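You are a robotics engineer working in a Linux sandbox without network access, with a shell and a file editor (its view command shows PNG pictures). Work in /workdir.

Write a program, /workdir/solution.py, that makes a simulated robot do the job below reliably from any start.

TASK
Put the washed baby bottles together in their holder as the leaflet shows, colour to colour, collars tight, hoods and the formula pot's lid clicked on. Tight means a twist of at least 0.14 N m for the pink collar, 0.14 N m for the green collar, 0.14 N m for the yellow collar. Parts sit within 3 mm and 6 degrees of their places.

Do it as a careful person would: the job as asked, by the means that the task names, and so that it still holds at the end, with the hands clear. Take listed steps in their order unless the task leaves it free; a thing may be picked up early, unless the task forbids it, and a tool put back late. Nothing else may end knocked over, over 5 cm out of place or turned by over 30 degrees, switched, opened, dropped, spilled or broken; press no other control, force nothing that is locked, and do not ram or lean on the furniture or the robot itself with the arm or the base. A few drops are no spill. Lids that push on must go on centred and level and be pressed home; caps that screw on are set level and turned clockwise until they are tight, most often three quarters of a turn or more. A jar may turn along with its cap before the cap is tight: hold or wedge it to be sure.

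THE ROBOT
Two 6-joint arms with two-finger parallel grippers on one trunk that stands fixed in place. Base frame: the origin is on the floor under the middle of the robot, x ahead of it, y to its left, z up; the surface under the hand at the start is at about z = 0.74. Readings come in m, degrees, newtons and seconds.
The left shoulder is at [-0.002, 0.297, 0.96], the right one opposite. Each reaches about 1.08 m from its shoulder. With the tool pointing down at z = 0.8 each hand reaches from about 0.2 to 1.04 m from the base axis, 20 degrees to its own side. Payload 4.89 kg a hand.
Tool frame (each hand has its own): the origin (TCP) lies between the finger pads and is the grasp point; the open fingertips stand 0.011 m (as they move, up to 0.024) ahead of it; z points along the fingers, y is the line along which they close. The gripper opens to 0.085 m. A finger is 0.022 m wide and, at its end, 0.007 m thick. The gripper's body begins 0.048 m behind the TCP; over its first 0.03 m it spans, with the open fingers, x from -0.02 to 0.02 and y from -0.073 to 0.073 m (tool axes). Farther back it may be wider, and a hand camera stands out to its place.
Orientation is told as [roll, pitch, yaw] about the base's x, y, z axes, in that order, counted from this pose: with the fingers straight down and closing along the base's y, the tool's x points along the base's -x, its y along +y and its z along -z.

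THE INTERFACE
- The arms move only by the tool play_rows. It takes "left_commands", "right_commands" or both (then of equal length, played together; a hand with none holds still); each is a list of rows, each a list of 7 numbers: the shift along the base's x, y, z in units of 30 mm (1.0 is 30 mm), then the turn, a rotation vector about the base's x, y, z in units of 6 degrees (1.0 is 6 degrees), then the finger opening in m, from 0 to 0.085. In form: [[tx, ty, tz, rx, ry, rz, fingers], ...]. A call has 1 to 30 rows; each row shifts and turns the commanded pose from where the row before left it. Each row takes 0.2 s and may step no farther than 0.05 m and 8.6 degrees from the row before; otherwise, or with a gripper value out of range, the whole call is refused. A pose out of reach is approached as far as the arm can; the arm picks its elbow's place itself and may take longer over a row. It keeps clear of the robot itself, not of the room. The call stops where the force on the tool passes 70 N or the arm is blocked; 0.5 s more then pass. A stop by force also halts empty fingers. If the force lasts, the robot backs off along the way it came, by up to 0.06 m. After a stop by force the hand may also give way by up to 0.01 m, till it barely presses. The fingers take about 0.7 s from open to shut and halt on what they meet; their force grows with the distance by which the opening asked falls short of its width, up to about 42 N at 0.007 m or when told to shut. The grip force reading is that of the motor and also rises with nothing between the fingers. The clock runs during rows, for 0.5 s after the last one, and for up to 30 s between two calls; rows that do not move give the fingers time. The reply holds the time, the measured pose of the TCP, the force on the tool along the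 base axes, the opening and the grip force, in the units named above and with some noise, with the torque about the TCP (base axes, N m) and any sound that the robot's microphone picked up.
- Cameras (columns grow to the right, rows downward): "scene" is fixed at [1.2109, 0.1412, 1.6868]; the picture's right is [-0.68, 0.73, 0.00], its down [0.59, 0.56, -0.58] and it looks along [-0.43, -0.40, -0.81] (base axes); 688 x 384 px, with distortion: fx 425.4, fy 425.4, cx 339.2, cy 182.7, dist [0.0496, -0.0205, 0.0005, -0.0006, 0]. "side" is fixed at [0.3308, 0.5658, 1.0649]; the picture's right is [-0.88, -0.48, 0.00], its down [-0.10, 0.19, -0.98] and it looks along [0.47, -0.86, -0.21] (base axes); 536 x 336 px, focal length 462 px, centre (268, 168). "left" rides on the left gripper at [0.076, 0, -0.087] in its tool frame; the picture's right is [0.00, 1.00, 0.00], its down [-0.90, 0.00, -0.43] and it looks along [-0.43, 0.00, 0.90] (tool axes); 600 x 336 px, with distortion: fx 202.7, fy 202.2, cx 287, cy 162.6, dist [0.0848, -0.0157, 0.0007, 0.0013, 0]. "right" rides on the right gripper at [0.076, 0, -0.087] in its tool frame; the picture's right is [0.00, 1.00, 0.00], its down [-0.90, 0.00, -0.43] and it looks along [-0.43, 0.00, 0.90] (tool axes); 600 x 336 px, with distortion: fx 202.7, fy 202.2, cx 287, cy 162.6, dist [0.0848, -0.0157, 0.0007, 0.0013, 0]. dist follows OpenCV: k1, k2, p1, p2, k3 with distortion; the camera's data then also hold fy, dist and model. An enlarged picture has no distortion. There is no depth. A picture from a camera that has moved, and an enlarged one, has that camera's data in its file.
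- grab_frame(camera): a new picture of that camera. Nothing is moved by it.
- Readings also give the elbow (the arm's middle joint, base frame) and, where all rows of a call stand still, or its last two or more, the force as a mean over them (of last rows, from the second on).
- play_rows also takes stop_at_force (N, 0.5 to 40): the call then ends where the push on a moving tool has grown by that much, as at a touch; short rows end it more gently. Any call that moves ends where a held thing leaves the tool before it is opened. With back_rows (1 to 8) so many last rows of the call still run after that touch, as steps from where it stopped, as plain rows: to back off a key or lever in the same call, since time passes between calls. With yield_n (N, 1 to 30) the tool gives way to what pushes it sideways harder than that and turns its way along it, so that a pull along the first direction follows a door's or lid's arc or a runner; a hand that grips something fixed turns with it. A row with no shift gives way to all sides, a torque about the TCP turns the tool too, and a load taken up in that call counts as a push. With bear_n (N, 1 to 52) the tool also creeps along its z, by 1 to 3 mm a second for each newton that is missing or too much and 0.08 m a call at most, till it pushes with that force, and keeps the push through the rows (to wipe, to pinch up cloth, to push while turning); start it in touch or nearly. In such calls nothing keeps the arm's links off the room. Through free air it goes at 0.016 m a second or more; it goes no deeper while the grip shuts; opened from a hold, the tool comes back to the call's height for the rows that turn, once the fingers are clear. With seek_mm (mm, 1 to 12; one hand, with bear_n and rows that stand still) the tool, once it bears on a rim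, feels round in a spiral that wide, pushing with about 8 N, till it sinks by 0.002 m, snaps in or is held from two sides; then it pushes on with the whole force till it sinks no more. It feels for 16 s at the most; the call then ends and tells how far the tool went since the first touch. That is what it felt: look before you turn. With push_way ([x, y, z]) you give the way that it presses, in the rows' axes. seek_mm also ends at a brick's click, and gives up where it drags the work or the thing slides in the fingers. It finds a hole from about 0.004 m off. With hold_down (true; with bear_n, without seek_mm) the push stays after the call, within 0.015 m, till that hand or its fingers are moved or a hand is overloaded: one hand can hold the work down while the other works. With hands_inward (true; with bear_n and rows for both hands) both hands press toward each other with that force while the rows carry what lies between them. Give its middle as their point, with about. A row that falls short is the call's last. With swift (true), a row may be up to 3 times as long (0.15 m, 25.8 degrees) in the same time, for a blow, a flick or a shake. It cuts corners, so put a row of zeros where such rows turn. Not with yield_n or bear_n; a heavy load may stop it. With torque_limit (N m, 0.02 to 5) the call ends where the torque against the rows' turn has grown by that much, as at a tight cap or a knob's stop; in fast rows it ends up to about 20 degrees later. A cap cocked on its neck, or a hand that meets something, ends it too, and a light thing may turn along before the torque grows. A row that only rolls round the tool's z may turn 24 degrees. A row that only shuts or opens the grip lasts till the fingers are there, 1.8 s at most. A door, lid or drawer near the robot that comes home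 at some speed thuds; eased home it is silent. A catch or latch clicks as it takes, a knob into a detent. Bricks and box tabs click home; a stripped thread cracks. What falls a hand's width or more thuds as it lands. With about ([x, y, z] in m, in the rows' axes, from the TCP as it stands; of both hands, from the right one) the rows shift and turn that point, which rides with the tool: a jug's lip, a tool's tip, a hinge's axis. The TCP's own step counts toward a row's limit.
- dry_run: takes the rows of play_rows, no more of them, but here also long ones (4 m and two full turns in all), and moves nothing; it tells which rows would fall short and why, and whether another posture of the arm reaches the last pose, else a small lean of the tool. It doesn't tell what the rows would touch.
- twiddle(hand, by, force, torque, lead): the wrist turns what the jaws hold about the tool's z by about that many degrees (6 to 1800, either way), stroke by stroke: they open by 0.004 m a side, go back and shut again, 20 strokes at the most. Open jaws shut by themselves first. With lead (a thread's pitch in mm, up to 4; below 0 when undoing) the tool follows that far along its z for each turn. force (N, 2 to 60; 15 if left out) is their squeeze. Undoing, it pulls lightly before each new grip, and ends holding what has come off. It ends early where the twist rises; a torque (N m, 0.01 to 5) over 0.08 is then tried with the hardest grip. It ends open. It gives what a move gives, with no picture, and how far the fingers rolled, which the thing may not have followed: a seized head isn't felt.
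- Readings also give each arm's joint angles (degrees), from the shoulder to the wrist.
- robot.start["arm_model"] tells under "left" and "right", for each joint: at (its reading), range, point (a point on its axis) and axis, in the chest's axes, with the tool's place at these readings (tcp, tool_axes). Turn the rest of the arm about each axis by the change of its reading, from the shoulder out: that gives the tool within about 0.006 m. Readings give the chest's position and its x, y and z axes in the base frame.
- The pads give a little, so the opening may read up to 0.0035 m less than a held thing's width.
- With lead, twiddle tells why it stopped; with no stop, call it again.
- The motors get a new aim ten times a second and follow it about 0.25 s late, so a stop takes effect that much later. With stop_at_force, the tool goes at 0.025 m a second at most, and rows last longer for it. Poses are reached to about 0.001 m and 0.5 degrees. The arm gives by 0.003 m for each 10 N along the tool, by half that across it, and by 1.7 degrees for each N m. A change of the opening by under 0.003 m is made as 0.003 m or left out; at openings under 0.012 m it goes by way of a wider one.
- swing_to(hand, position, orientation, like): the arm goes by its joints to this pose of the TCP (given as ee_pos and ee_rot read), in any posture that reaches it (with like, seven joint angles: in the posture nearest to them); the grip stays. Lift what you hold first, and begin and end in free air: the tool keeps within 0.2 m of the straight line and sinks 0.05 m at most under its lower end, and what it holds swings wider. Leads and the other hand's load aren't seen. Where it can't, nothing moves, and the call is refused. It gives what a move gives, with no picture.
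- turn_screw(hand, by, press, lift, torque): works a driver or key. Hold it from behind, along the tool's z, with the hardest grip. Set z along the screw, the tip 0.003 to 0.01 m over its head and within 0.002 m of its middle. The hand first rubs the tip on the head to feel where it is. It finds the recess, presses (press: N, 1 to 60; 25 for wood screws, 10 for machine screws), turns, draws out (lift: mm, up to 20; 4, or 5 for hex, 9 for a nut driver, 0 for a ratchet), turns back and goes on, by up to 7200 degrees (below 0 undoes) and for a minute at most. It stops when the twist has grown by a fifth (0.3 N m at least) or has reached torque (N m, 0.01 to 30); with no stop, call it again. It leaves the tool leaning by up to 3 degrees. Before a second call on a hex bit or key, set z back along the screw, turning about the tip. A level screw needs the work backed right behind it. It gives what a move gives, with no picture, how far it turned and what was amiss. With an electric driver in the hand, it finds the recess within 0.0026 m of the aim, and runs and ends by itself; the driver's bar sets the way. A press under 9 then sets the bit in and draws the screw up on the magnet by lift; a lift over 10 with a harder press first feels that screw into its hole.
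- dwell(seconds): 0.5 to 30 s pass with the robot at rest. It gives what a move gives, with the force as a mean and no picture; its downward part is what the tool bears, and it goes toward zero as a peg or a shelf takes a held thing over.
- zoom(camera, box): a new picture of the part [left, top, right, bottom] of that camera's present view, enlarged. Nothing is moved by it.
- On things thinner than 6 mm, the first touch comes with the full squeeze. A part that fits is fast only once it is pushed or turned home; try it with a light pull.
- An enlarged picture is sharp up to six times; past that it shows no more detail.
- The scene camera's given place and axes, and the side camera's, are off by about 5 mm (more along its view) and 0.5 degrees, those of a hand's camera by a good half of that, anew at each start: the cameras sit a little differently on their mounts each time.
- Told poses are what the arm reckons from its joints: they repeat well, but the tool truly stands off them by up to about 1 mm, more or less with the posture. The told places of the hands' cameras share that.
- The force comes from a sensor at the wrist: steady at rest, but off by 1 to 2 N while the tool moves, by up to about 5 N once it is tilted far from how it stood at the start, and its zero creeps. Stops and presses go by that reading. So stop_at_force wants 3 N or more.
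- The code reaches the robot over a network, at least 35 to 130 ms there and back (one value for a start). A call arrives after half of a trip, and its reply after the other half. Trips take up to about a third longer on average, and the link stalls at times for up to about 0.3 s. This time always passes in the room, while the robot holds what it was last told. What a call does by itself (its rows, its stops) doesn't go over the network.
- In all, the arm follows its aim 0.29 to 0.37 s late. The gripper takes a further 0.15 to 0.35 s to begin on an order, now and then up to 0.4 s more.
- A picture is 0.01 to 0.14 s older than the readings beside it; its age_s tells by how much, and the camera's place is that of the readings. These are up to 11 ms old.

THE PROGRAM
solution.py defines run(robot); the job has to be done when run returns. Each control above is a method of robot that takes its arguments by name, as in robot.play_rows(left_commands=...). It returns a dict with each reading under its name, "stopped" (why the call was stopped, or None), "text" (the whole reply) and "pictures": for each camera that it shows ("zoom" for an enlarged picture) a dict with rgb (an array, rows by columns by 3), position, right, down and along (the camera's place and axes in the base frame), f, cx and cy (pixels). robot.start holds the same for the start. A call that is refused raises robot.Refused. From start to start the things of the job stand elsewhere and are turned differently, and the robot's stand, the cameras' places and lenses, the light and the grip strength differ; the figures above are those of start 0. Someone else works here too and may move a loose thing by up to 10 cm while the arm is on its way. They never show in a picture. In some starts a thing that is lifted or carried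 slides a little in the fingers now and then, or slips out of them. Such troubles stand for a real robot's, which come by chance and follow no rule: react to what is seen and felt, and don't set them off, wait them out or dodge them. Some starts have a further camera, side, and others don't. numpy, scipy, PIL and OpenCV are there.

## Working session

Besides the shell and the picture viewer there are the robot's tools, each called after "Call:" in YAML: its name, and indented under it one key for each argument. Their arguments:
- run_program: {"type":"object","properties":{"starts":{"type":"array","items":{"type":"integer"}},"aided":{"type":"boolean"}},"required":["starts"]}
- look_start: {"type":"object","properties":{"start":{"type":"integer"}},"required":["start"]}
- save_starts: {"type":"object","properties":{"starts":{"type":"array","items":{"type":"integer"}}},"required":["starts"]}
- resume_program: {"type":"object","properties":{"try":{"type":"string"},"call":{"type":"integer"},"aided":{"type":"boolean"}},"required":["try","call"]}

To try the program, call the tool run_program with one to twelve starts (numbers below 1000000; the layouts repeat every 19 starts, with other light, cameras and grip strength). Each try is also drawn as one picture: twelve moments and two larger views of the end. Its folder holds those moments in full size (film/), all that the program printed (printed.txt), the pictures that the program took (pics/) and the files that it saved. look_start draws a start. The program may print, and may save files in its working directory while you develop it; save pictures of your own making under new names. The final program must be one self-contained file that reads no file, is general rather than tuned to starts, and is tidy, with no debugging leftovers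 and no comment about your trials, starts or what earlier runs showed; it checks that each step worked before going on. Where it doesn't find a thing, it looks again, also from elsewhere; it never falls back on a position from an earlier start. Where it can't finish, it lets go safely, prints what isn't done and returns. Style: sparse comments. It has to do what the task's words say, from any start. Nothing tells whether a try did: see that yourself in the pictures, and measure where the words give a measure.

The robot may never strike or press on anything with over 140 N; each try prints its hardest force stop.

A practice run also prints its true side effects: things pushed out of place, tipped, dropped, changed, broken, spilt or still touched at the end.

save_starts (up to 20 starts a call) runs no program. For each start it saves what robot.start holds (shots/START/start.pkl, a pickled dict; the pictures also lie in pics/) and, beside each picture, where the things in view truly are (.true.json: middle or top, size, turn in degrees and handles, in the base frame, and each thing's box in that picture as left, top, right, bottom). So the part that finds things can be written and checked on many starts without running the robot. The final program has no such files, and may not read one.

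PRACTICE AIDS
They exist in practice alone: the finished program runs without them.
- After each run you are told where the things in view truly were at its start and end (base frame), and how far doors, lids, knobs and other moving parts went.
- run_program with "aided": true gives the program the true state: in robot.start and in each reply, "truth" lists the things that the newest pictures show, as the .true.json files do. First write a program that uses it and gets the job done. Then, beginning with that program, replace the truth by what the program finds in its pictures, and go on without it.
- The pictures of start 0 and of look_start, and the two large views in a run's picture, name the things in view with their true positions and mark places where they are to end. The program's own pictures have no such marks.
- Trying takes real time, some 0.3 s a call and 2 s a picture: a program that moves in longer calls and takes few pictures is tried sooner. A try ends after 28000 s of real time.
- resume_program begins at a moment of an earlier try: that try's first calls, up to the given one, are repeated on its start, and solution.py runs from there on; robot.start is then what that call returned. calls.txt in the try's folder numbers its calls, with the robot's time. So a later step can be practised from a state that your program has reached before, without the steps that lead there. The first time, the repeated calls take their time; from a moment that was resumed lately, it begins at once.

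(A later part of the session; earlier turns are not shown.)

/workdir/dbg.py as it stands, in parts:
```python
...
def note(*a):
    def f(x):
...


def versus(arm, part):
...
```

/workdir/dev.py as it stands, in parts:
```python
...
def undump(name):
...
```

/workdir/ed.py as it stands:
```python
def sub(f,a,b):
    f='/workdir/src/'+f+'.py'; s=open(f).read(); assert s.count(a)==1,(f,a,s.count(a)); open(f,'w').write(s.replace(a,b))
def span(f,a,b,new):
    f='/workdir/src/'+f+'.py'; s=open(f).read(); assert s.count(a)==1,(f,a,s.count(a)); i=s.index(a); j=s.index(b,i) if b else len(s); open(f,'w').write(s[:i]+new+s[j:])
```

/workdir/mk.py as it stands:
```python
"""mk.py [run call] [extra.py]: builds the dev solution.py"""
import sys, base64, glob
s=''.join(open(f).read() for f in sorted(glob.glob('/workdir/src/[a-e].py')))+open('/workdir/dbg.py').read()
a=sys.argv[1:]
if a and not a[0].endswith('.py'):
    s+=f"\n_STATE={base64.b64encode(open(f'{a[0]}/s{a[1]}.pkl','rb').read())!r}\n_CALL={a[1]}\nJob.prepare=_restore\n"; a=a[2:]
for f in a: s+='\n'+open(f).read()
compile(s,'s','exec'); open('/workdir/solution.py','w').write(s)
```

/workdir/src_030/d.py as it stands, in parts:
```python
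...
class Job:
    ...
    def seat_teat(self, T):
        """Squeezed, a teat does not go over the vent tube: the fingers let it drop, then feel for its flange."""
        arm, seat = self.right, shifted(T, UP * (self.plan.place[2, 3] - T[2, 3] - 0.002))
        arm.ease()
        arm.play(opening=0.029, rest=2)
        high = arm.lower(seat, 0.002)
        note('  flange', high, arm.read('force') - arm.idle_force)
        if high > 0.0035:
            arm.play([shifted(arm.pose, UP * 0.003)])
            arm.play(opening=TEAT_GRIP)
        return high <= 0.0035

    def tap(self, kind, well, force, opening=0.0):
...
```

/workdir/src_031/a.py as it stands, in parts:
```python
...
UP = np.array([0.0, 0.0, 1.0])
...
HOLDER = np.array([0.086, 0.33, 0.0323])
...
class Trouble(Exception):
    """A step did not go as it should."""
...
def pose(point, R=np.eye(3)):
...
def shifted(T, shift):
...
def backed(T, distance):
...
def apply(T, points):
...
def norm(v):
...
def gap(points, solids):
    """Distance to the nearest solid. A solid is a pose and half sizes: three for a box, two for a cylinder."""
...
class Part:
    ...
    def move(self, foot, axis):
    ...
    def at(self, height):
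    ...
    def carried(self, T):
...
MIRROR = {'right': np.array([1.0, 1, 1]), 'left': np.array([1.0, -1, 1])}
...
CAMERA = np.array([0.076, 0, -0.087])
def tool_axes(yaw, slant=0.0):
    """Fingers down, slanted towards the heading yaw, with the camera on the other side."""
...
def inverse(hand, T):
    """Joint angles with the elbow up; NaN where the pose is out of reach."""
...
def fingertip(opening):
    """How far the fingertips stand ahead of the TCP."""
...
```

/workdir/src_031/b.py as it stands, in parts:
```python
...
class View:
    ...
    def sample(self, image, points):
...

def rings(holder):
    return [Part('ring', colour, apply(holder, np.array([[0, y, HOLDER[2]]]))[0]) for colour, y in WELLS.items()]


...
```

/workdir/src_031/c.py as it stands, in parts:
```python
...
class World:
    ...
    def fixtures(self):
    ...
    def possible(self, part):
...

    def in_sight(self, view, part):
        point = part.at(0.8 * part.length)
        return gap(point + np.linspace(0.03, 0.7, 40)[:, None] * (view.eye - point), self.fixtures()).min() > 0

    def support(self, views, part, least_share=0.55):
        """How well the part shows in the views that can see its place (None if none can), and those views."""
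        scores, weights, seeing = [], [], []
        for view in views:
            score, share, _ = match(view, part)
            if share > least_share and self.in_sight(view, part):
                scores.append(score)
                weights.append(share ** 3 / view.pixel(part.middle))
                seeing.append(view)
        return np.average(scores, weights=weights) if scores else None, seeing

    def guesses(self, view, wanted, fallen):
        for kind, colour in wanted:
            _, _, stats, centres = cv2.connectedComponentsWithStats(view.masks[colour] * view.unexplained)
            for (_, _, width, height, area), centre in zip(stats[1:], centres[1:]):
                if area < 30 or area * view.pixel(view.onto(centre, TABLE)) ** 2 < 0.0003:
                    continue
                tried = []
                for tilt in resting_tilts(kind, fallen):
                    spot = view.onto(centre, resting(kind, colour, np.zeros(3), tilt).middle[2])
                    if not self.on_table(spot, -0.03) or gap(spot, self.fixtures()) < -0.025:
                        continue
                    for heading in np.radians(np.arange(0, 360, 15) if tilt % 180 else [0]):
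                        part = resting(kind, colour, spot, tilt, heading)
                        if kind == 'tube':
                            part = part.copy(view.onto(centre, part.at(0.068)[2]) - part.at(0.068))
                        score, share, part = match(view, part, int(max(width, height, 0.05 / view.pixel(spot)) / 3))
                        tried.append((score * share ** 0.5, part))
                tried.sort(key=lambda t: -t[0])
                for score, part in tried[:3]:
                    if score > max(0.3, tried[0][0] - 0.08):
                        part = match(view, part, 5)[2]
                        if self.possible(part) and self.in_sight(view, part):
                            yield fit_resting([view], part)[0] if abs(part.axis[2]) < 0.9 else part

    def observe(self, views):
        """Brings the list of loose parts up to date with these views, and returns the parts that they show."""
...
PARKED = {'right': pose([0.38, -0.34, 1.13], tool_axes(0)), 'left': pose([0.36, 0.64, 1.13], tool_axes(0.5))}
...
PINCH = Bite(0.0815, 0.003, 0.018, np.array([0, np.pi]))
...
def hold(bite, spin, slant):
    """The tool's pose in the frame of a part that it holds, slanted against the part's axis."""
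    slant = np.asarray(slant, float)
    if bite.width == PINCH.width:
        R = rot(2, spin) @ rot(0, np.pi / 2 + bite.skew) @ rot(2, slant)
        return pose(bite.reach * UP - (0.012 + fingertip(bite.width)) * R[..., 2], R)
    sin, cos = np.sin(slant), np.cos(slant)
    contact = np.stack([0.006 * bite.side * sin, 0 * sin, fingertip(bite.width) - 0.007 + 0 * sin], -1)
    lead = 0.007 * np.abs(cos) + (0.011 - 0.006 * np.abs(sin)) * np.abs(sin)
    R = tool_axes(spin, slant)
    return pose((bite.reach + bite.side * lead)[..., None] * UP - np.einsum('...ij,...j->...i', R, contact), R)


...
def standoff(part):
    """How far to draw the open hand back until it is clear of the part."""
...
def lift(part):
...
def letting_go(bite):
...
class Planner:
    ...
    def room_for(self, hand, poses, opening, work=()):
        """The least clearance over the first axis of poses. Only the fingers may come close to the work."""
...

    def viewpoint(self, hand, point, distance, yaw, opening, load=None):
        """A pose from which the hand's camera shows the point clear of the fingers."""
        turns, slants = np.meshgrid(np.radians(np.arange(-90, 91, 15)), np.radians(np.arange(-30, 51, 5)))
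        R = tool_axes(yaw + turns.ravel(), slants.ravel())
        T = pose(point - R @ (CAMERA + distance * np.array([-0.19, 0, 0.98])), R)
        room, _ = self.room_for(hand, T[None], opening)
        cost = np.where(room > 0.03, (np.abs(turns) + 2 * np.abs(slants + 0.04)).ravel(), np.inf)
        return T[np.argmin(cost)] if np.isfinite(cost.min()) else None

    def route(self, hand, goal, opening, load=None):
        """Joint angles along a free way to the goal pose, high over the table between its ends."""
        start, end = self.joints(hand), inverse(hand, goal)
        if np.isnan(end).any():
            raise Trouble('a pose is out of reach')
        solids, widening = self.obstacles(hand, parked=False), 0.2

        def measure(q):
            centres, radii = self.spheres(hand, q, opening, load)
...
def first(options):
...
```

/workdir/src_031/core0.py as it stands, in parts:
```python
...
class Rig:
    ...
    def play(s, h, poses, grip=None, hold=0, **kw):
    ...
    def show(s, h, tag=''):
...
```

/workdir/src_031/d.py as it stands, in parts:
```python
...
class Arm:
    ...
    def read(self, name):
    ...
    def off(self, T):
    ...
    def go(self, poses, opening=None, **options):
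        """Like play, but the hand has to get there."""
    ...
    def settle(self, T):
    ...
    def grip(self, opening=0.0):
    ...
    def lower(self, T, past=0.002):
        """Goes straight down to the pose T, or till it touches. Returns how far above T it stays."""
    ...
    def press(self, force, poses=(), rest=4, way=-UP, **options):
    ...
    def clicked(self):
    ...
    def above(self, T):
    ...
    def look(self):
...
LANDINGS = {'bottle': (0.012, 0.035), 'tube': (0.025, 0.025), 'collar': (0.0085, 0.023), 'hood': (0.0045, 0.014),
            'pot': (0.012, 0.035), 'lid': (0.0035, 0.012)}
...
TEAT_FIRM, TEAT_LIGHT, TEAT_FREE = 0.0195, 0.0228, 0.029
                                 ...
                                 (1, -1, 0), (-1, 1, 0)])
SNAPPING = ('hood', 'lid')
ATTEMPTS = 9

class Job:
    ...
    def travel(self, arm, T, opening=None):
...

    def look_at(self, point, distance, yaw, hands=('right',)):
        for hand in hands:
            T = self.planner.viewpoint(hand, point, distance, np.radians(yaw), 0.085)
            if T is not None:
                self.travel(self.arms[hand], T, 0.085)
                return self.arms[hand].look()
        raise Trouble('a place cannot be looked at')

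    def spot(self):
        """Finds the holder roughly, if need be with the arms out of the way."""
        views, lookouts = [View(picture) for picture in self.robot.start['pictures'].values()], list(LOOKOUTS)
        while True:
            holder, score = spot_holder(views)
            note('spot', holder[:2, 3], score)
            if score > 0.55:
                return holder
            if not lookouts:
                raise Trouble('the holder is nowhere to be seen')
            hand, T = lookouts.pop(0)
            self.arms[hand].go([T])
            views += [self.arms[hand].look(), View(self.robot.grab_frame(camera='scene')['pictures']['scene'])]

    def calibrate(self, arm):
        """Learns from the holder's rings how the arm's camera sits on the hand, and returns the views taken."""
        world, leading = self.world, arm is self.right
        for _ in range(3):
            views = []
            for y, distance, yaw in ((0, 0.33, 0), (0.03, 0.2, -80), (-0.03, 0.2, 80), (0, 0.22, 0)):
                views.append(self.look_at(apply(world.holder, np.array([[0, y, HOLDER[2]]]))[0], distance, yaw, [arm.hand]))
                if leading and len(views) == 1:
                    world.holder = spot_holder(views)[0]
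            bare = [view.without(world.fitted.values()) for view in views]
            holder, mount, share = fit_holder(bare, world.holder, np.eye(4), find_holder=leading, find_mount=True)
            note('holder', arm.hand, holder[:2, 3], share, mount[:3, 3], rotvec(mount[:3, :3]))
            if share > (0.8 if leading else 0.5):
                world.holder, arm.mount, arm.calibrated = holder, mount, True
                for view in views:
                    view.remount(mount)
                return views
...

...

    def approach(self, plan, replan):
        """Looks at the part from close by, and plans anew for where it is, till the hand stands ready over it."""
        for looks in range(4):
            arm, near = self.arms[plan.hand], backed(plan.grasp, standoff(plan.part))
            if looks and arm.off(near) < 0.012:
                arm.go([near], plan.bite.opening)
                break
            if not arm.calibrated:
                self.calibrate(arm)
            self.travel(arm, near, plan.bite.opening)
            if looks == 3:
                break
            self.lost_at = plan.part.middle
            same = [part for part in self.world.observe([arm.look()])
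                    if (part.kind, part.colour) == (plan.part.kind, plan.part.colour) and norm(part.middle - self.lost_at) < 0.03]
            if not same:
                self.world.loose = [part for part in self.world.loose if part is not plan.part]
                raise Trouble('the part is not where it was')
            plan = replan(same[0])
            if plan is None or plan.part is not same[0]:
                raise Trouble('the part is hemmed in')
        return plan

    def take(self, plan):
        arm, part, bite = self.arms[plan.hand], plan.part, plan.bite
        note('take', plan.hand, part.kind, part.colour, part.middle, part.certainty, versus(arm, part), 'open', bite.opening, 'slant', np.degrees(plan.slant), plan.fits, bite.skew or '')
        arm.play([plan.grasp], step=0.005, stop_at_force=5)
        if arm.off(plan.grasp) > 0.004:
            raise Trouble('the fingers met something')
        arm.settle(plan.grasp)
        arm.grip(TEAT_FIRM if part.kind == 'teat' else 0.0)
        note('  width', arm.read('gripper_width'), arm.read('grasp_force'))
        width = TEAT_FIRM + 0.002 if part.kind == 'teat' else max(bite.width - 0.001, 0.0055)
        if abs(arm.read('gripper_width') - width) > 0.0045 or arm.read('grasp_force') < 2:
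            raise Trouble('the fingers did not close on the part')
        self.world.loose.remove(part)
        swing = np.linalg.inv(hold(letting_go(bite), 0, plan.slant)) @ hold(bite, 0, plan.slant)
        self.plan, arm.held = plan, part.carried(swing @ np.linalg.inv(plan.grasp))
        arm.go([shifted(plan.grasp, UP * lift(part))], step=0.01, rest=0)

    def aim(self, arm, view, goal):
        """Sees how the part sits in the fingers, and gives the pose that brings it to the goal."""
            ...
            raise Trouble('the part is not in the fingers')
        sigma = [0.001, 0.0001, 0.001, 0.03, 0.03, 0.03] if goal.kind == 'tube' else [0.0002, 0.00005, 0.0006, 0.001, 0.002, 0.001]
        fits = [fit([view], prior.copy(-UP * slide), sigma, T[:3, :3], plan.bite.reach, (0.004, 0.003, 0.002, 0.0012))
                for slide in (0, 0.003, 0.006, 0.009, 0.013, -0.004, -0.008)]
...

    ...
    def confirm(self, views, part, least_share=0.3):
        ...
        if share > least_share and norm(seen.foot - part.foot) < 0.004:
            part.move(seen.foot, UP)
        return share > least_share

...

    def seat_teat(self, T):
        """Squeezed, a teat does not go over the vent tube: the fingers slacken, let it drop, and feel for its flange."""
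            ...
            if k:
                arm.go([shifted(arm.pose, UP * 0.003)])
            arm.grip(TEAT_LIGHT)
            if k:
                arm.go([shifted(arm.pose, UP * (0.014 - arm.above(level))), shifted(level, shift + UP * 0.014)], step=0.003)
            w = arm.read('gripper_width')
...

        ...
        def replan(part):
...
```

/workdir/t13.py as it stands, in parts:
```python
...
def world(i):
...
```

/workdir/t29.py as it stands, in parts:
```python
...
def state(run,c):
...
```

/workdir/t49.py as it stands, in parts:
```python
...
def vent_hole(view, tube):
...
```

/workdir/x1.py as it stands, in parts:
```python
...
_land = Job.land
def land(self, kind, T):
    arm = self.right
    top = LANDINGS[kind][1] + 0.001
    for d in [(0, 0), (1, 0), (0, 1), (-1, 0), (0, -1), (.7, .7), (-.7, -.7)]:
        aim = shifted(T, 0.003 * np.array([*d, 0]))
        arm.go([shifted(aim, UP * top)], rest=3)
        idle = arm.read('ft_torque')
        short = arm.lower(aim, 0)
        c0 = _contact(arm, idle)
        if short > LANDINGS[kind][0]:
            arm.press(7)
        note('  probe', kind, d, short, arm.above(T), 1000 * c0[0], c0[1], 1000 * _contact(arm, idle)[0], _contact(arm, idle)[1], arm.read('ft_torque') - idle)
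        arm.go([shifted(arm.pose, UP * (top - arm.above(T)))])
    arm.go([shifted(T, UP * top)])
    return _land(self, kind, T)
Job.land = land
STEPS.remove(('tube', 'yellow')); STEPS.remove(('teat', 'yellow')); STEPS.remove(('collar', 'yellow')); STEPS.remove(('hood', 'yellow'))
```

```bash
cd /workdir && grep -A3 "open 0.018" runs/0*/log.txt | grep -v "set down\|^--" | cut -c6-190 | grep -v "track\|confirm" | head -70; grep -n "PINCH\|fingertip(bite.width)) \*" src_030/c.py | head
```

```text
030_start11/log.txt:129/v24 take right tube blue [0.879 0.155 0.752] 0.843 err [-3.8, 0.0, 0.7] tilt 80/80 open 0.018 slant 0 False
030_start11/log.txt-135/v24    ! stopped in row 1 (right hand): the held thing left the tool; the commanded pose is now the measured one
030_start11/log.txt-135/v24 TROUBLE green ('tube',) the part slipped out of the fingers
030_start11/log.txt:186/v35 take right tube blue [0.879 0.151 0.752] 0.8764 err [-4.0, -0.1, 0.7] tilt 80/81 open 0.018 slant 0 False
030_start11/log.txt-192/v35   width 0 26.6
030_start11/log.txt-195/v36 TROUBLE yellow ('tube',) the part is not in the fingers
030_start11/log.txt:207/v40 take right tube blue [0.882 0.151 0.752] 0.9036 err [-4.1, 0.5, 0.7] tilt 80/81 open 0.018 slant 0 False
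030_start11/log.txt-212/v40   width 0 24.9
030_start11/log.txt-215/v41 TROUBLE yellow ('tube',) the part is not in the fingers
030_start11/log.txt:227/v45 take right tube blue [0.881 0.151 0.752] 0.8725 err [-4.5, 0.7, 0.7] tilt 80/81 open 0.018 slant 0 False
030_start11/log.txt-233/v45   width 0 27
030_start11/log.txt-236/v46 TROUBLE yellow ('tube',) the part is not in the fingers
030_start11/log.txt:245/v49 take left tube blue [0.885 0.147 0.752] 0.8073 err [-1.2, -3.2, 0.7] tilt 80/81 open 0.018 slant 0 False
030_start11/log.txt-251/v49   width 0.0032 27.6
030_start11/log.txt-254/v50   in hand 0.8601 0.8432 [1.42 2.17 -2.43] prior err [-0.2, 0.1, 2.0] tilt 80/81 fit err [1.2, 2.3, -0.4] tilt 82/81
030_start2/log.txt:113/v22 take right tube blue [0.923 0.020 0.752] 0.8229 err [1.4, -0.3, 0.7] tilt 80/80 open 0.018 slant 0 False
030_start2/log.txt-116/v22   width 0.0069 33.3
030_start2/log.txt-116/v22 TROUBLE yellow ('tube',) the fingers did not close on the part
030_start2/log.txt:124/v25 take right tube blue [0.926 0.021 0.752] 0.89 err [1.6, -0.7, 0.7] tilt 80/81 open 0.018 slant 0 False
030_start2/log.txt-130/v25   width 0.0069 33.2
030_start2/log.txt-130/v25 TROUBLE yellow ('tube',) the fingers did not close on the part
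030_start2/log.txt:138/v28 take right tube blue [0.926 0.022 0.752] 0.9115 err [1.5, -0.2, 0.7] tilt 80/81 open 0.018 slant 0 False
030_start2/log.txt-142/v28   width 0.0064 32.6
030_start2/log.txt-142/v28 TROUBLE yellow ('tube',) the fingers did not close on the part
030_start2/log.txt:150/v31 take right tube blue [0.926 0.023 0.752] 0.8523 err [0.7, -0.4, 0.7] tilt 80/81 open 0.018 slant 0 False
030_start2/log.txt-156/v31   width 0.0028 28.4
030_start2/log.txt-159/v32   in hand 0.9252 0.8774 [0.580 0.150 -1.6] prior err [-0.1, -0.5, 1.5] tilt 80/80 fit err [0.5, -0.3, -0.1] tilt 80/80
030_start3/log.txt:141/v24 take left tube blue [0.908 0.079 0.752] 0.8894 err [-0.2, 2.1, 0.7] tilt 80/80 open 0.018 slant 180 False
030_start3/log.txt-147/v24   width 0.003 33.8
030_start3/log.txt-150/v25   in hand 0.911 0.8277 [1.3 -0.133 -3.69] prior err [0.6, 0.9, 2.0] tilt 80/80 fit err [1.9, 0.8, -1.7] tilt 83/80
031_start2/log.txt:122/v22 take right tube blue [0.924 0.020 0.752] 0.9243 err [1.8, 0.0, 0.9] tilt 80/80 open 0.018 slant 0 False 
031_start2/log.txt-124/v22   width 0.0076 34
031_start2/log.txt-127/v23   in hand 0.8776 0.8497 [-0.198 0.129 -2.69] prior err [0.5, -0.0, 3.4] tilt 81/80 fit err [0.3, 0.1, 0.7] tilt 79/80
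031_start3/log.txt:145/v28 take left tube blue [0.910 0.077 0.751] 0.8965 err [1.7, 0.1, -0.3] tilt 80/80 open 0.018 slant 180 False 
031_start3/log.txt-149/v28   width 0.007 39.4
031_start3/log.txt-150/v28    ! stopped in row 3 (left hand): the held thing left the tool; the commanded pose is now the measured one
031_start3/log.txt-150/v28 TROUBLE yellow ('tube',) the part slipped out of the fingers
031_start3/log.txt:161/v31 take left tube blue [0.912 0.091 0.751] 0.8564 err [1.6, 0.4, 0.0] tilt 80/81 open 0.018 slant 180 False 
031_start3/log.txt-166/v31   width 0.0067 39.2
031_start3/log.txt-167/v31    ! stopped in row 3 (left hand): the held thing left the tool; the commanded pose is now the measured one
031_start3/log.txt-167/v31 TROUBLE yellow ('tube',) the part slipped out of the fingers
031_start3/log.txt:178/v34 take left tube blue [0.911 0.105 0.751] 0.8549 err [1.0, -0.1, 0.1] tilt 80/81 open 0.018 slant 180 False 
031_start3/log.txt-183/v34   width 0.003 34.3
031_start3/log.txt-186/v35   in hand 0.947 0.7845 [-0.911 1.9 -0.483] prior err [0.7, -1.2, 2.5] tilt 80/80 fit err [-0.2, 0.7, 2.0] tilt 77/80
168:PINCH = Bite(0.0815, 0.003, 0.018, np.array([0, np.pi]))
176:    return [ways[0], *STEM_BITES, ways[1], PINCH] if any_way and part.kind == 'tube' else ways
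182:    if bite.width == PINCH.width:
184:        return pose(bite.reach * UP - (0.0125 + fingertip(bite.width)) * R[..., 2], R)
```

```bash
cd /workdir && cat t29.py | head -20; cat > e7.py <<'E'
from ed import *
sub('c',"return pose(bite.reach * UP - (0.012 + fingertip(bite.width)) * R[..., 2], R)","return pose(bite.reach * UP - (0.0138 + fingertip(bite.width)) * R[..., 2], R)")
span('c',"    def in_sight(self, view, part):","    def support(",'''    def in_sight(self, eye, point):
        line = point + np.linspace(0.03, 0.7, 40)[:, None] * (eye[..., None, :] - point)
        return gap(line, self.fixtures()).min(-1) > 0

''')
sub('c',"if share > least_share and self.in_sight(view, part):","if share > least_share and self.in_sight(view.eye, part.at(0.8 * part.length)):")
sub('c',"if self.possible(part) and self.in_sight(view, part):","if self.possible(part) and self.in_sight(view.eye, part.at(0.8 * part.length)):")
span('c',"    def viewpoint(","    def route(",'''    def viewpoint(self, hand, point, distance, yaw):
        """A pose from which the hand's camera shows the point clear of the fingers and the fixtures."""
        turns, slants = np.meshgrid(np.radians(np.arange(-90, 91, 15)), np.radians(np.arange(-30, 51, 5)))
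        R = tool_axes(yaw + turns.ravel(), slants.ravel())
        eyes = point - distance * R @ [-0.19, 0, 0.98]
        T = pose(eyes - R @ CAMERA, R)
        cost = np.where(self.room_for(hand, T[None], 0.085)[0] > 0.03, (np.abs(turns) + 2 * np.abs(slants + 0.04)).ravel(), np.inf)
        cost += 3 * ~self.world.in_sight(eyes, point + 0.005 * UP)
        return T[np.argmin(cost)] if np.isfinite(cost.min()) else None

''')
sub('b','''def rings(holder):''','''def vent_hole(views, tube):
    """Where the dark hole in the top of an upright vent tube is; None if it does not show."""
    disc = np.mgrid[-0.006:0.006:25j, -0.006:0.006:25j, 0:0:1j].reshape(3, -1).T
    disc = tube.at(tube.length) + disc[norm(disc) < 0.006]
    light = [view.sample(view.image.max(-1), disc) for view in views if view.sample(view.open, disc).all()]
    dark = sum(np.maximum(0.65 - layer / np.percentile(layer, 60), 0) for layer in light)
    return dark @ disc / dark.sum() if np.sum(dark) > 2 else None


def rings(holder):''')
span('d',"    def look_at(","    def spot(",'''    def look_at(self, point, distance, yaw, hands=('right',)):
        for farther, hand in product((0, 0.05, 0.11), hands):
            T = self.planner.viewpoint(hand, point, distance + farther, np.radians(yaw))
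            if T is not None:
                self.travel(self.arms[hand], T, 0.085)
                return self.arms[hand].look()
        raise Trouble('a place cannot be looked at')

''')
span('d',"    def approach(","    def aim(",'''    def approach(self, plan, replan):
        """Looks at the part from close by, and plans anew for where it is, till the hand stands ready over it."""
        for looks in range(4):
            arm, part, near = self.arms[plan.hand], plan.part, backed(plan.grasp, standoff(plan.part))
            eye = apply(near, CAMERA[None])[0]
            hidden = not all(self.world.in_sight(eye, part.at(share * part.length)) for share in (0.5, 0.8))
            if looks and arm.off(near) < 0.012:
                arm.go([near], plan.bite.opening)
                break
            if not arm.calibrated:
                self.calibrate(arm)
            if looks or not hidden:
                self.travel(arm, near, plan.bite.opening)
            if looks == 3 or looks and hidden:
                break
            self.lost_at = part.middle
            seen = self.world.observe([self.look_at(part.middle, 0.2, 0, [arm.hand]) if hidden else arm.look()])
            same = first(p for p in seen if (p.kind, p.colour) == (part.kind, part.colour) and norm(p.middle - part.middle) < 0.03)
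            if not same:
                self.world.loose = [other for other in self.world.loose if other is not part]
                raise Trouble('the part is not where it was')
            plan = replan(same)
            if plan is None or plan.part is not same:
                raise Trouble('the part is hemmed in')
        return plan

    def take(self, plan):
        arm, part, bite = self.arms[plan.hand], plan.part, plan.bite
        note('take', plan.hand, part.kind, part.colour, part.middle, part.certainty, versus(arm, part), 'open', bite.opening, 'slant', np.degrees(plan.slant), plan.fits, bite.skew or '')
        arm.play([plan.grasp], step=0.005, stop_at_force=5)
        if arm.off(plan.grasp) > 0.004:
            raise Trouble('the fingers met something')
        grasp, width = plan.grasp, TEAT_FIRM + 0.002 if part.kind == 'teat' else bite.width - 0.001
        for tries_left in range(3 if bite.width == PINCH.width else 0, -1, -1):
            arm.settle(grasp)
            arm.grip(TEAT_FIRM if part.kind == 'teat' else 0.0)
            note('  width', arm.read('gripper_width'), arm.read('grasp_force'))
            excess = arm.read('gripper_width') - width
            if not tries_left or -0.001 < excess < 0.0025:
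                break
            arm.grip(bite.opening)
            grasp = backed(grasp, 0.0013 * np.sign(excess))
        if abs(excess) > 0.006 - 0.03 * width or arm.read('gripper_width') < 0.001 or arm.read('grasp_force') < 2:
            raise Trouble('the fingers did not close on the part')
        self.world.loose.remove(part)
        swing = np.linalg.inv(hold(letting_go(bite), 0, plan.slant)) @ hold(bite, 0, plan.slant)
        self.plan, arm.held = plan, part.carried(swing @ np.linalg.inv(grasp))
        arm.go([shifted(grasp, UP * lift(part))], step=0.01, rest=0)

''')
sub('d',"""        sigma = [0.001, 0.0001, 0.001, 0.03, 0.03, 0.03] if goal.kind == 'tube' else [0.0002, 0.00005, 0.0006, 0.001, 0.002, 0.001]
""","""        sigma = PLAY_IN_FINGERS.get(goal.kind, [0.0002, 0.00005, 0.0006, 0.001, 0.002, 0.001])
""")
sub('d',"SNAPPING = ('hood', 'lid')\n","""# How far, along and about the tool's axes, the parts that are not held rigidly may sit off in the fingers.
PLAY_IN_FINGERS = {'tube': [0.001, 0.0001, 0.001, 0.03, 0.03, 0.03], 'teat': [0.0002, 0.0012, 0.0006, 0.03, 0.002, 0.001]}
HOPS = (0.0015, 0.0015, 0.0013, 0.0011, 0.001, 0.0008, 0.0008, 0.0012)
SNAPPING = ('hood', 'lid')
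""")
sub('d',"""            part.move(seen.foot, UP)
""","""            top = vent_hole(views, seen) if part.kind == 'tube' else seen.at(seen.length)
            if top is not None:
                part.move(top - UP * part.length, UP)
                if part.kind == 'tube': note('  hole', 1000 * (part.foot - seen.foot)[:2], versus(None, part))
""")
span('d',"    def land(","    def seat_teat(",'''    def land(self, kind, T):
        """Lowers the held part onto its seat, and tells whether it got there."""
        arm, (home, caught) = self.right, LANDINGS[kind]

        def down():
            return arm.above(T) < home or arm.clicked()

        arm.play(rest=3)
        idle = arm.read('force'), arm.read('ft_torque')
        short = arm.lower(T, 0.002 if kind == 'tube' else 0.008)
        note('  lowered', short, arm.read('force') - arm.idle_force)
        if not -0.007 < short < caught:
            return False
        for step in HOPS if kind in ('collar', *SNAPPING) else ():
            if not down():
                arm.press(7, rest=6)
            if not down():
                T = self.hop(T, step, *idle)
        for width in (3, 5):
            if not down():
                arm.press(6, seek_mm=width)
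                note('  seek', arm.above(T), 1000 * (arm.pose - T)[:2, 3], (arm.readings['stopped'] or '')[30:60])
        for force in (12, 18, 23) if kind in SNAPPING and down() else ():
            if not arm.clicked():
                arm.press(force, rest=5)
                note('  pressed', arm.above(T), force, arm.heard)
        return down()

    def hop(self, T, step, idle_force, idle_torque):
        """A cap that is off centre bears on the side where its neck is. Sets it down again a step that way."""
        arm = self.right
        arm.play(rest=3)
        force = arm.read('force') - idle_force
        lever = arm.pose[:3, 3] - arm.held.carried(arm.pose).foot
        way = np.cross(UP, arm.read('ft_torque') - idle_torque + np.cross(lever, force))
        note('  hop', arm.above(T), 1000 * way[:2] / max(force[2], 1), force)
        if force[2] > 3:
            T, height = shifted(T, step * way / (norm(way) + 1e-9)), arm.above(T) + 0.005
            arm.go([shifted(arm.pose, UP * 0.005), shifted(T, UP * height)])
            arm.lower(T, 0.008)
        return T

''')
sub('d',"""                arm.go([shifted(arm.pose, UP * 0.003)])
            arm.grip(TEAT_LIGHT)
            if k:
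                arm.go([""","""                arm.play([shifted(arm.pose, UP * 0.003)])
            arm.grip(TEAT_LIGHT)
            if k:
                arm.play([""")
E
python e7.py && python mk.py && cat > t51.py <<'E'
from t29 import *
for run,c in (('031_start10',96),('031_start10',151),('031_start7',190),('031_start3',130)):
    w=state(run,c); P=Planner(w,lambda h:inverse(h,PARKED[h]))
    for y, distance, yaw in ((0, 0.33, 0), (0.03, 0.2, -80), (-0.03, 0.2, 80), (0, 0.22, 0)):
        print(run,y,distance,yaw,[P.viewpoint('left',apply(w.holder, np.array([[0, y, HOLDER[2]]]))[0],distance+d,np.radians(yaw)) is not None for d in (0,.05,.11)])
E
python t51.py 2>&1 | tail -20
```

```text
from dev import *
def state(run,c):
    S=sorted(int(f.split('/s')[-1][:-4]) for f in glob.glob(f'runs/{run}/s[0-9]*.pkl'))
    d=pickle.load(open(f'runs/{run}/s{max(s for s in S if s<=c)}.pkl','rb'))
    w=World(d['holder']); w.room,w.rack,w.furniture=d['room'],d['rack'],d['furniture']; w.loose=[Part(*p) for p in d['loose']]; w.fitted={k:Part(*p) for k,p in d['fitted'].items()}
    return w
if __name__=='__main__':
    w=state(sys.argv[1],int(sys.argv[2])); print([(p.kind,p.colour,p.middle.round(3)) for p in w.loose])
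    V,T,held,tr=undump(f'runs/{sys.argv[1]}/v{sys.argv[3]}.pkl')
    print([(p.kind,p.colour,p.middle.round(3),round(float(p.certainty),2)) for p in w.observe(V)])
    print([(p.kind,p.colour,w.support(V,p)[0],match(V[0],p)[:2],w.in_sight(V[0],p)) for p in w.loose], w.room[:2,3])
031_start10 0 0.33 0 [True, True, True]
031_start10 0.03 0.2 -80 [True, True, True]
031_start10 -0.03 0.2 80 [False, True, True]
031_start10 0 0.22 0 [True, True, True]
031_start10 0 0.33 0 [True, True, True]
031_start10 0.03 0.2 -80 [True, True, True]
031_start10 -0.03 0.2 80 [False, True, True]
031_start10 0 0.22 0 [True, True, True]
031_start7 0 0.33 0 [True, True, True]
031_start7 0.03 0.2 -80 [True, True, True]
031_start7 -0.03 0.2 80 [True, True, True]
031_start7 0 0.22 0 [True, True, True]
031_start3 0 0.33 0 [True, True, True]
031_start3 0.03 0.2 -80 [True, True, True]
031_start3 -0.03 0.2 80 [True, True, True]
031_start3 0 0.22 0 [True, True, True]
```

```bash
cd /workdir && cat > e8.py <<'E'
from ed import *
span('d',"        grasp, width = plan.grasp, TEAT_FIRM","        self.world.loose.remove(part)",'''        arm.settle(plan.grasp)
        arm.grip(TEAT_FIRM if part.kind == 'teat' else 0.0)
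        grasp = self.mend_pinch(arm, plan.grasp) if bite.width == PINCH.width else plan.grasp
        note('  width', arm.read('gripper_width'), arm.read('grasp_force'))
        width = TEAT_FIRM + 0.002 if part.kind == 'teat' else max(bite.width - 0.001, 0.0055)
        if abs(arm.read('gripper_width') - width) > 0.0045 or arm.read('grasp_force') < 2:
            raise Trouble('the fingers did not close on the part')
''')
sub('d',"    def aim(self",'''    def mend_pinch(self, arm, T):
        """Too deep, a pinch is on the vent tube's cone; too shallow, it misses the flange. Returns where it holds."""
        for _ in range(3):
            excess = arm.read('gripper_width') - PINCH.width
            if abs(excess) < 0.0018:
                break
            note('  pinch', excess)
            arm.grip(PINCH.opening)
            T = backed(T, 0.0013 * np.sign(excess))
            arm.settle(T)
            arm.grip()
        return T

    def aim(self''')
sub('d',"        world, leading = self.world, arm is self.right\n","        world, leading, arm.calibrated = self.world, arm is self.right, True\n")
sub('d',"world.holder, arm.mount, arm.calibrated = holder, mount, True","world.holder, arm.mount = holder, mount")
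E
python e8.py && python mk.py && sed -i 's/w.in_sight(V\[0\],p)/w.in_sight(V[0].eye,p.middle)/' t29.py && (time python t13.py 7 3 2>&1 | tail -12 | cut -c1-220); python - <<'E' 2>&1 | tail -5
from t29 import *
w=state('031_start7',190); V,T,held,tr=undump('runs/031_start7/v36.pkl')
p=[p for p in w.loose if p.kind=='tube'][0]; print(p.middle,[w.in_sight(V[0].eye,p.at(s*p.length)) for s in (0.5,0.8)])
P=Planner(w,lambda h:inverse(h,PARKED[h]))
for h in MIRROR:
    T=P.viewpoint(h,p.middle,0.2,0); print(h,None if T is None else (T[:3,3],T[:3,2],w.in_sight(apply(T,CAMERA[None])[0],p.middle)))
    T=P.viewpoint(h,p.middle,0.25,0); print(h,None if T is None else (T[:3,3],T[:3,2],w.in_sight(apply(T,CAMERA[None])[0],p.middle)))
E
```

```text
7 5s <hood r25> [bo r20/70] bo5 [bo r25/70] [tu r-105/54] ~ [tu l0/18k] te10 te5 co10 s65 co5 s160 [co r-25/68] ho15 ho5 [li r40/74]
3 5s [tu l180/18] [tu r-85/54] te10 s150 [po r-20/70] li10
[1.0787 0.0764 0.7509] [np.False_, np.False_]
right None
right (array([0.9903, 0.0527, 0.8828]), array([ 0.683 ,  0.183 , -0.7071]), np.False_)
left (array([1.0378, 0.0764, 0.8589]), array([ 0.6428,  0.    , -0.766 ]), np.True_)
left (array([1.0115, 0.0764, 0.8967]), array([ 0.5736,  0.    , -0.8192]), np.True_)
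real	0m10.825s
user	0m10.686s
sys	0m0.346s
```

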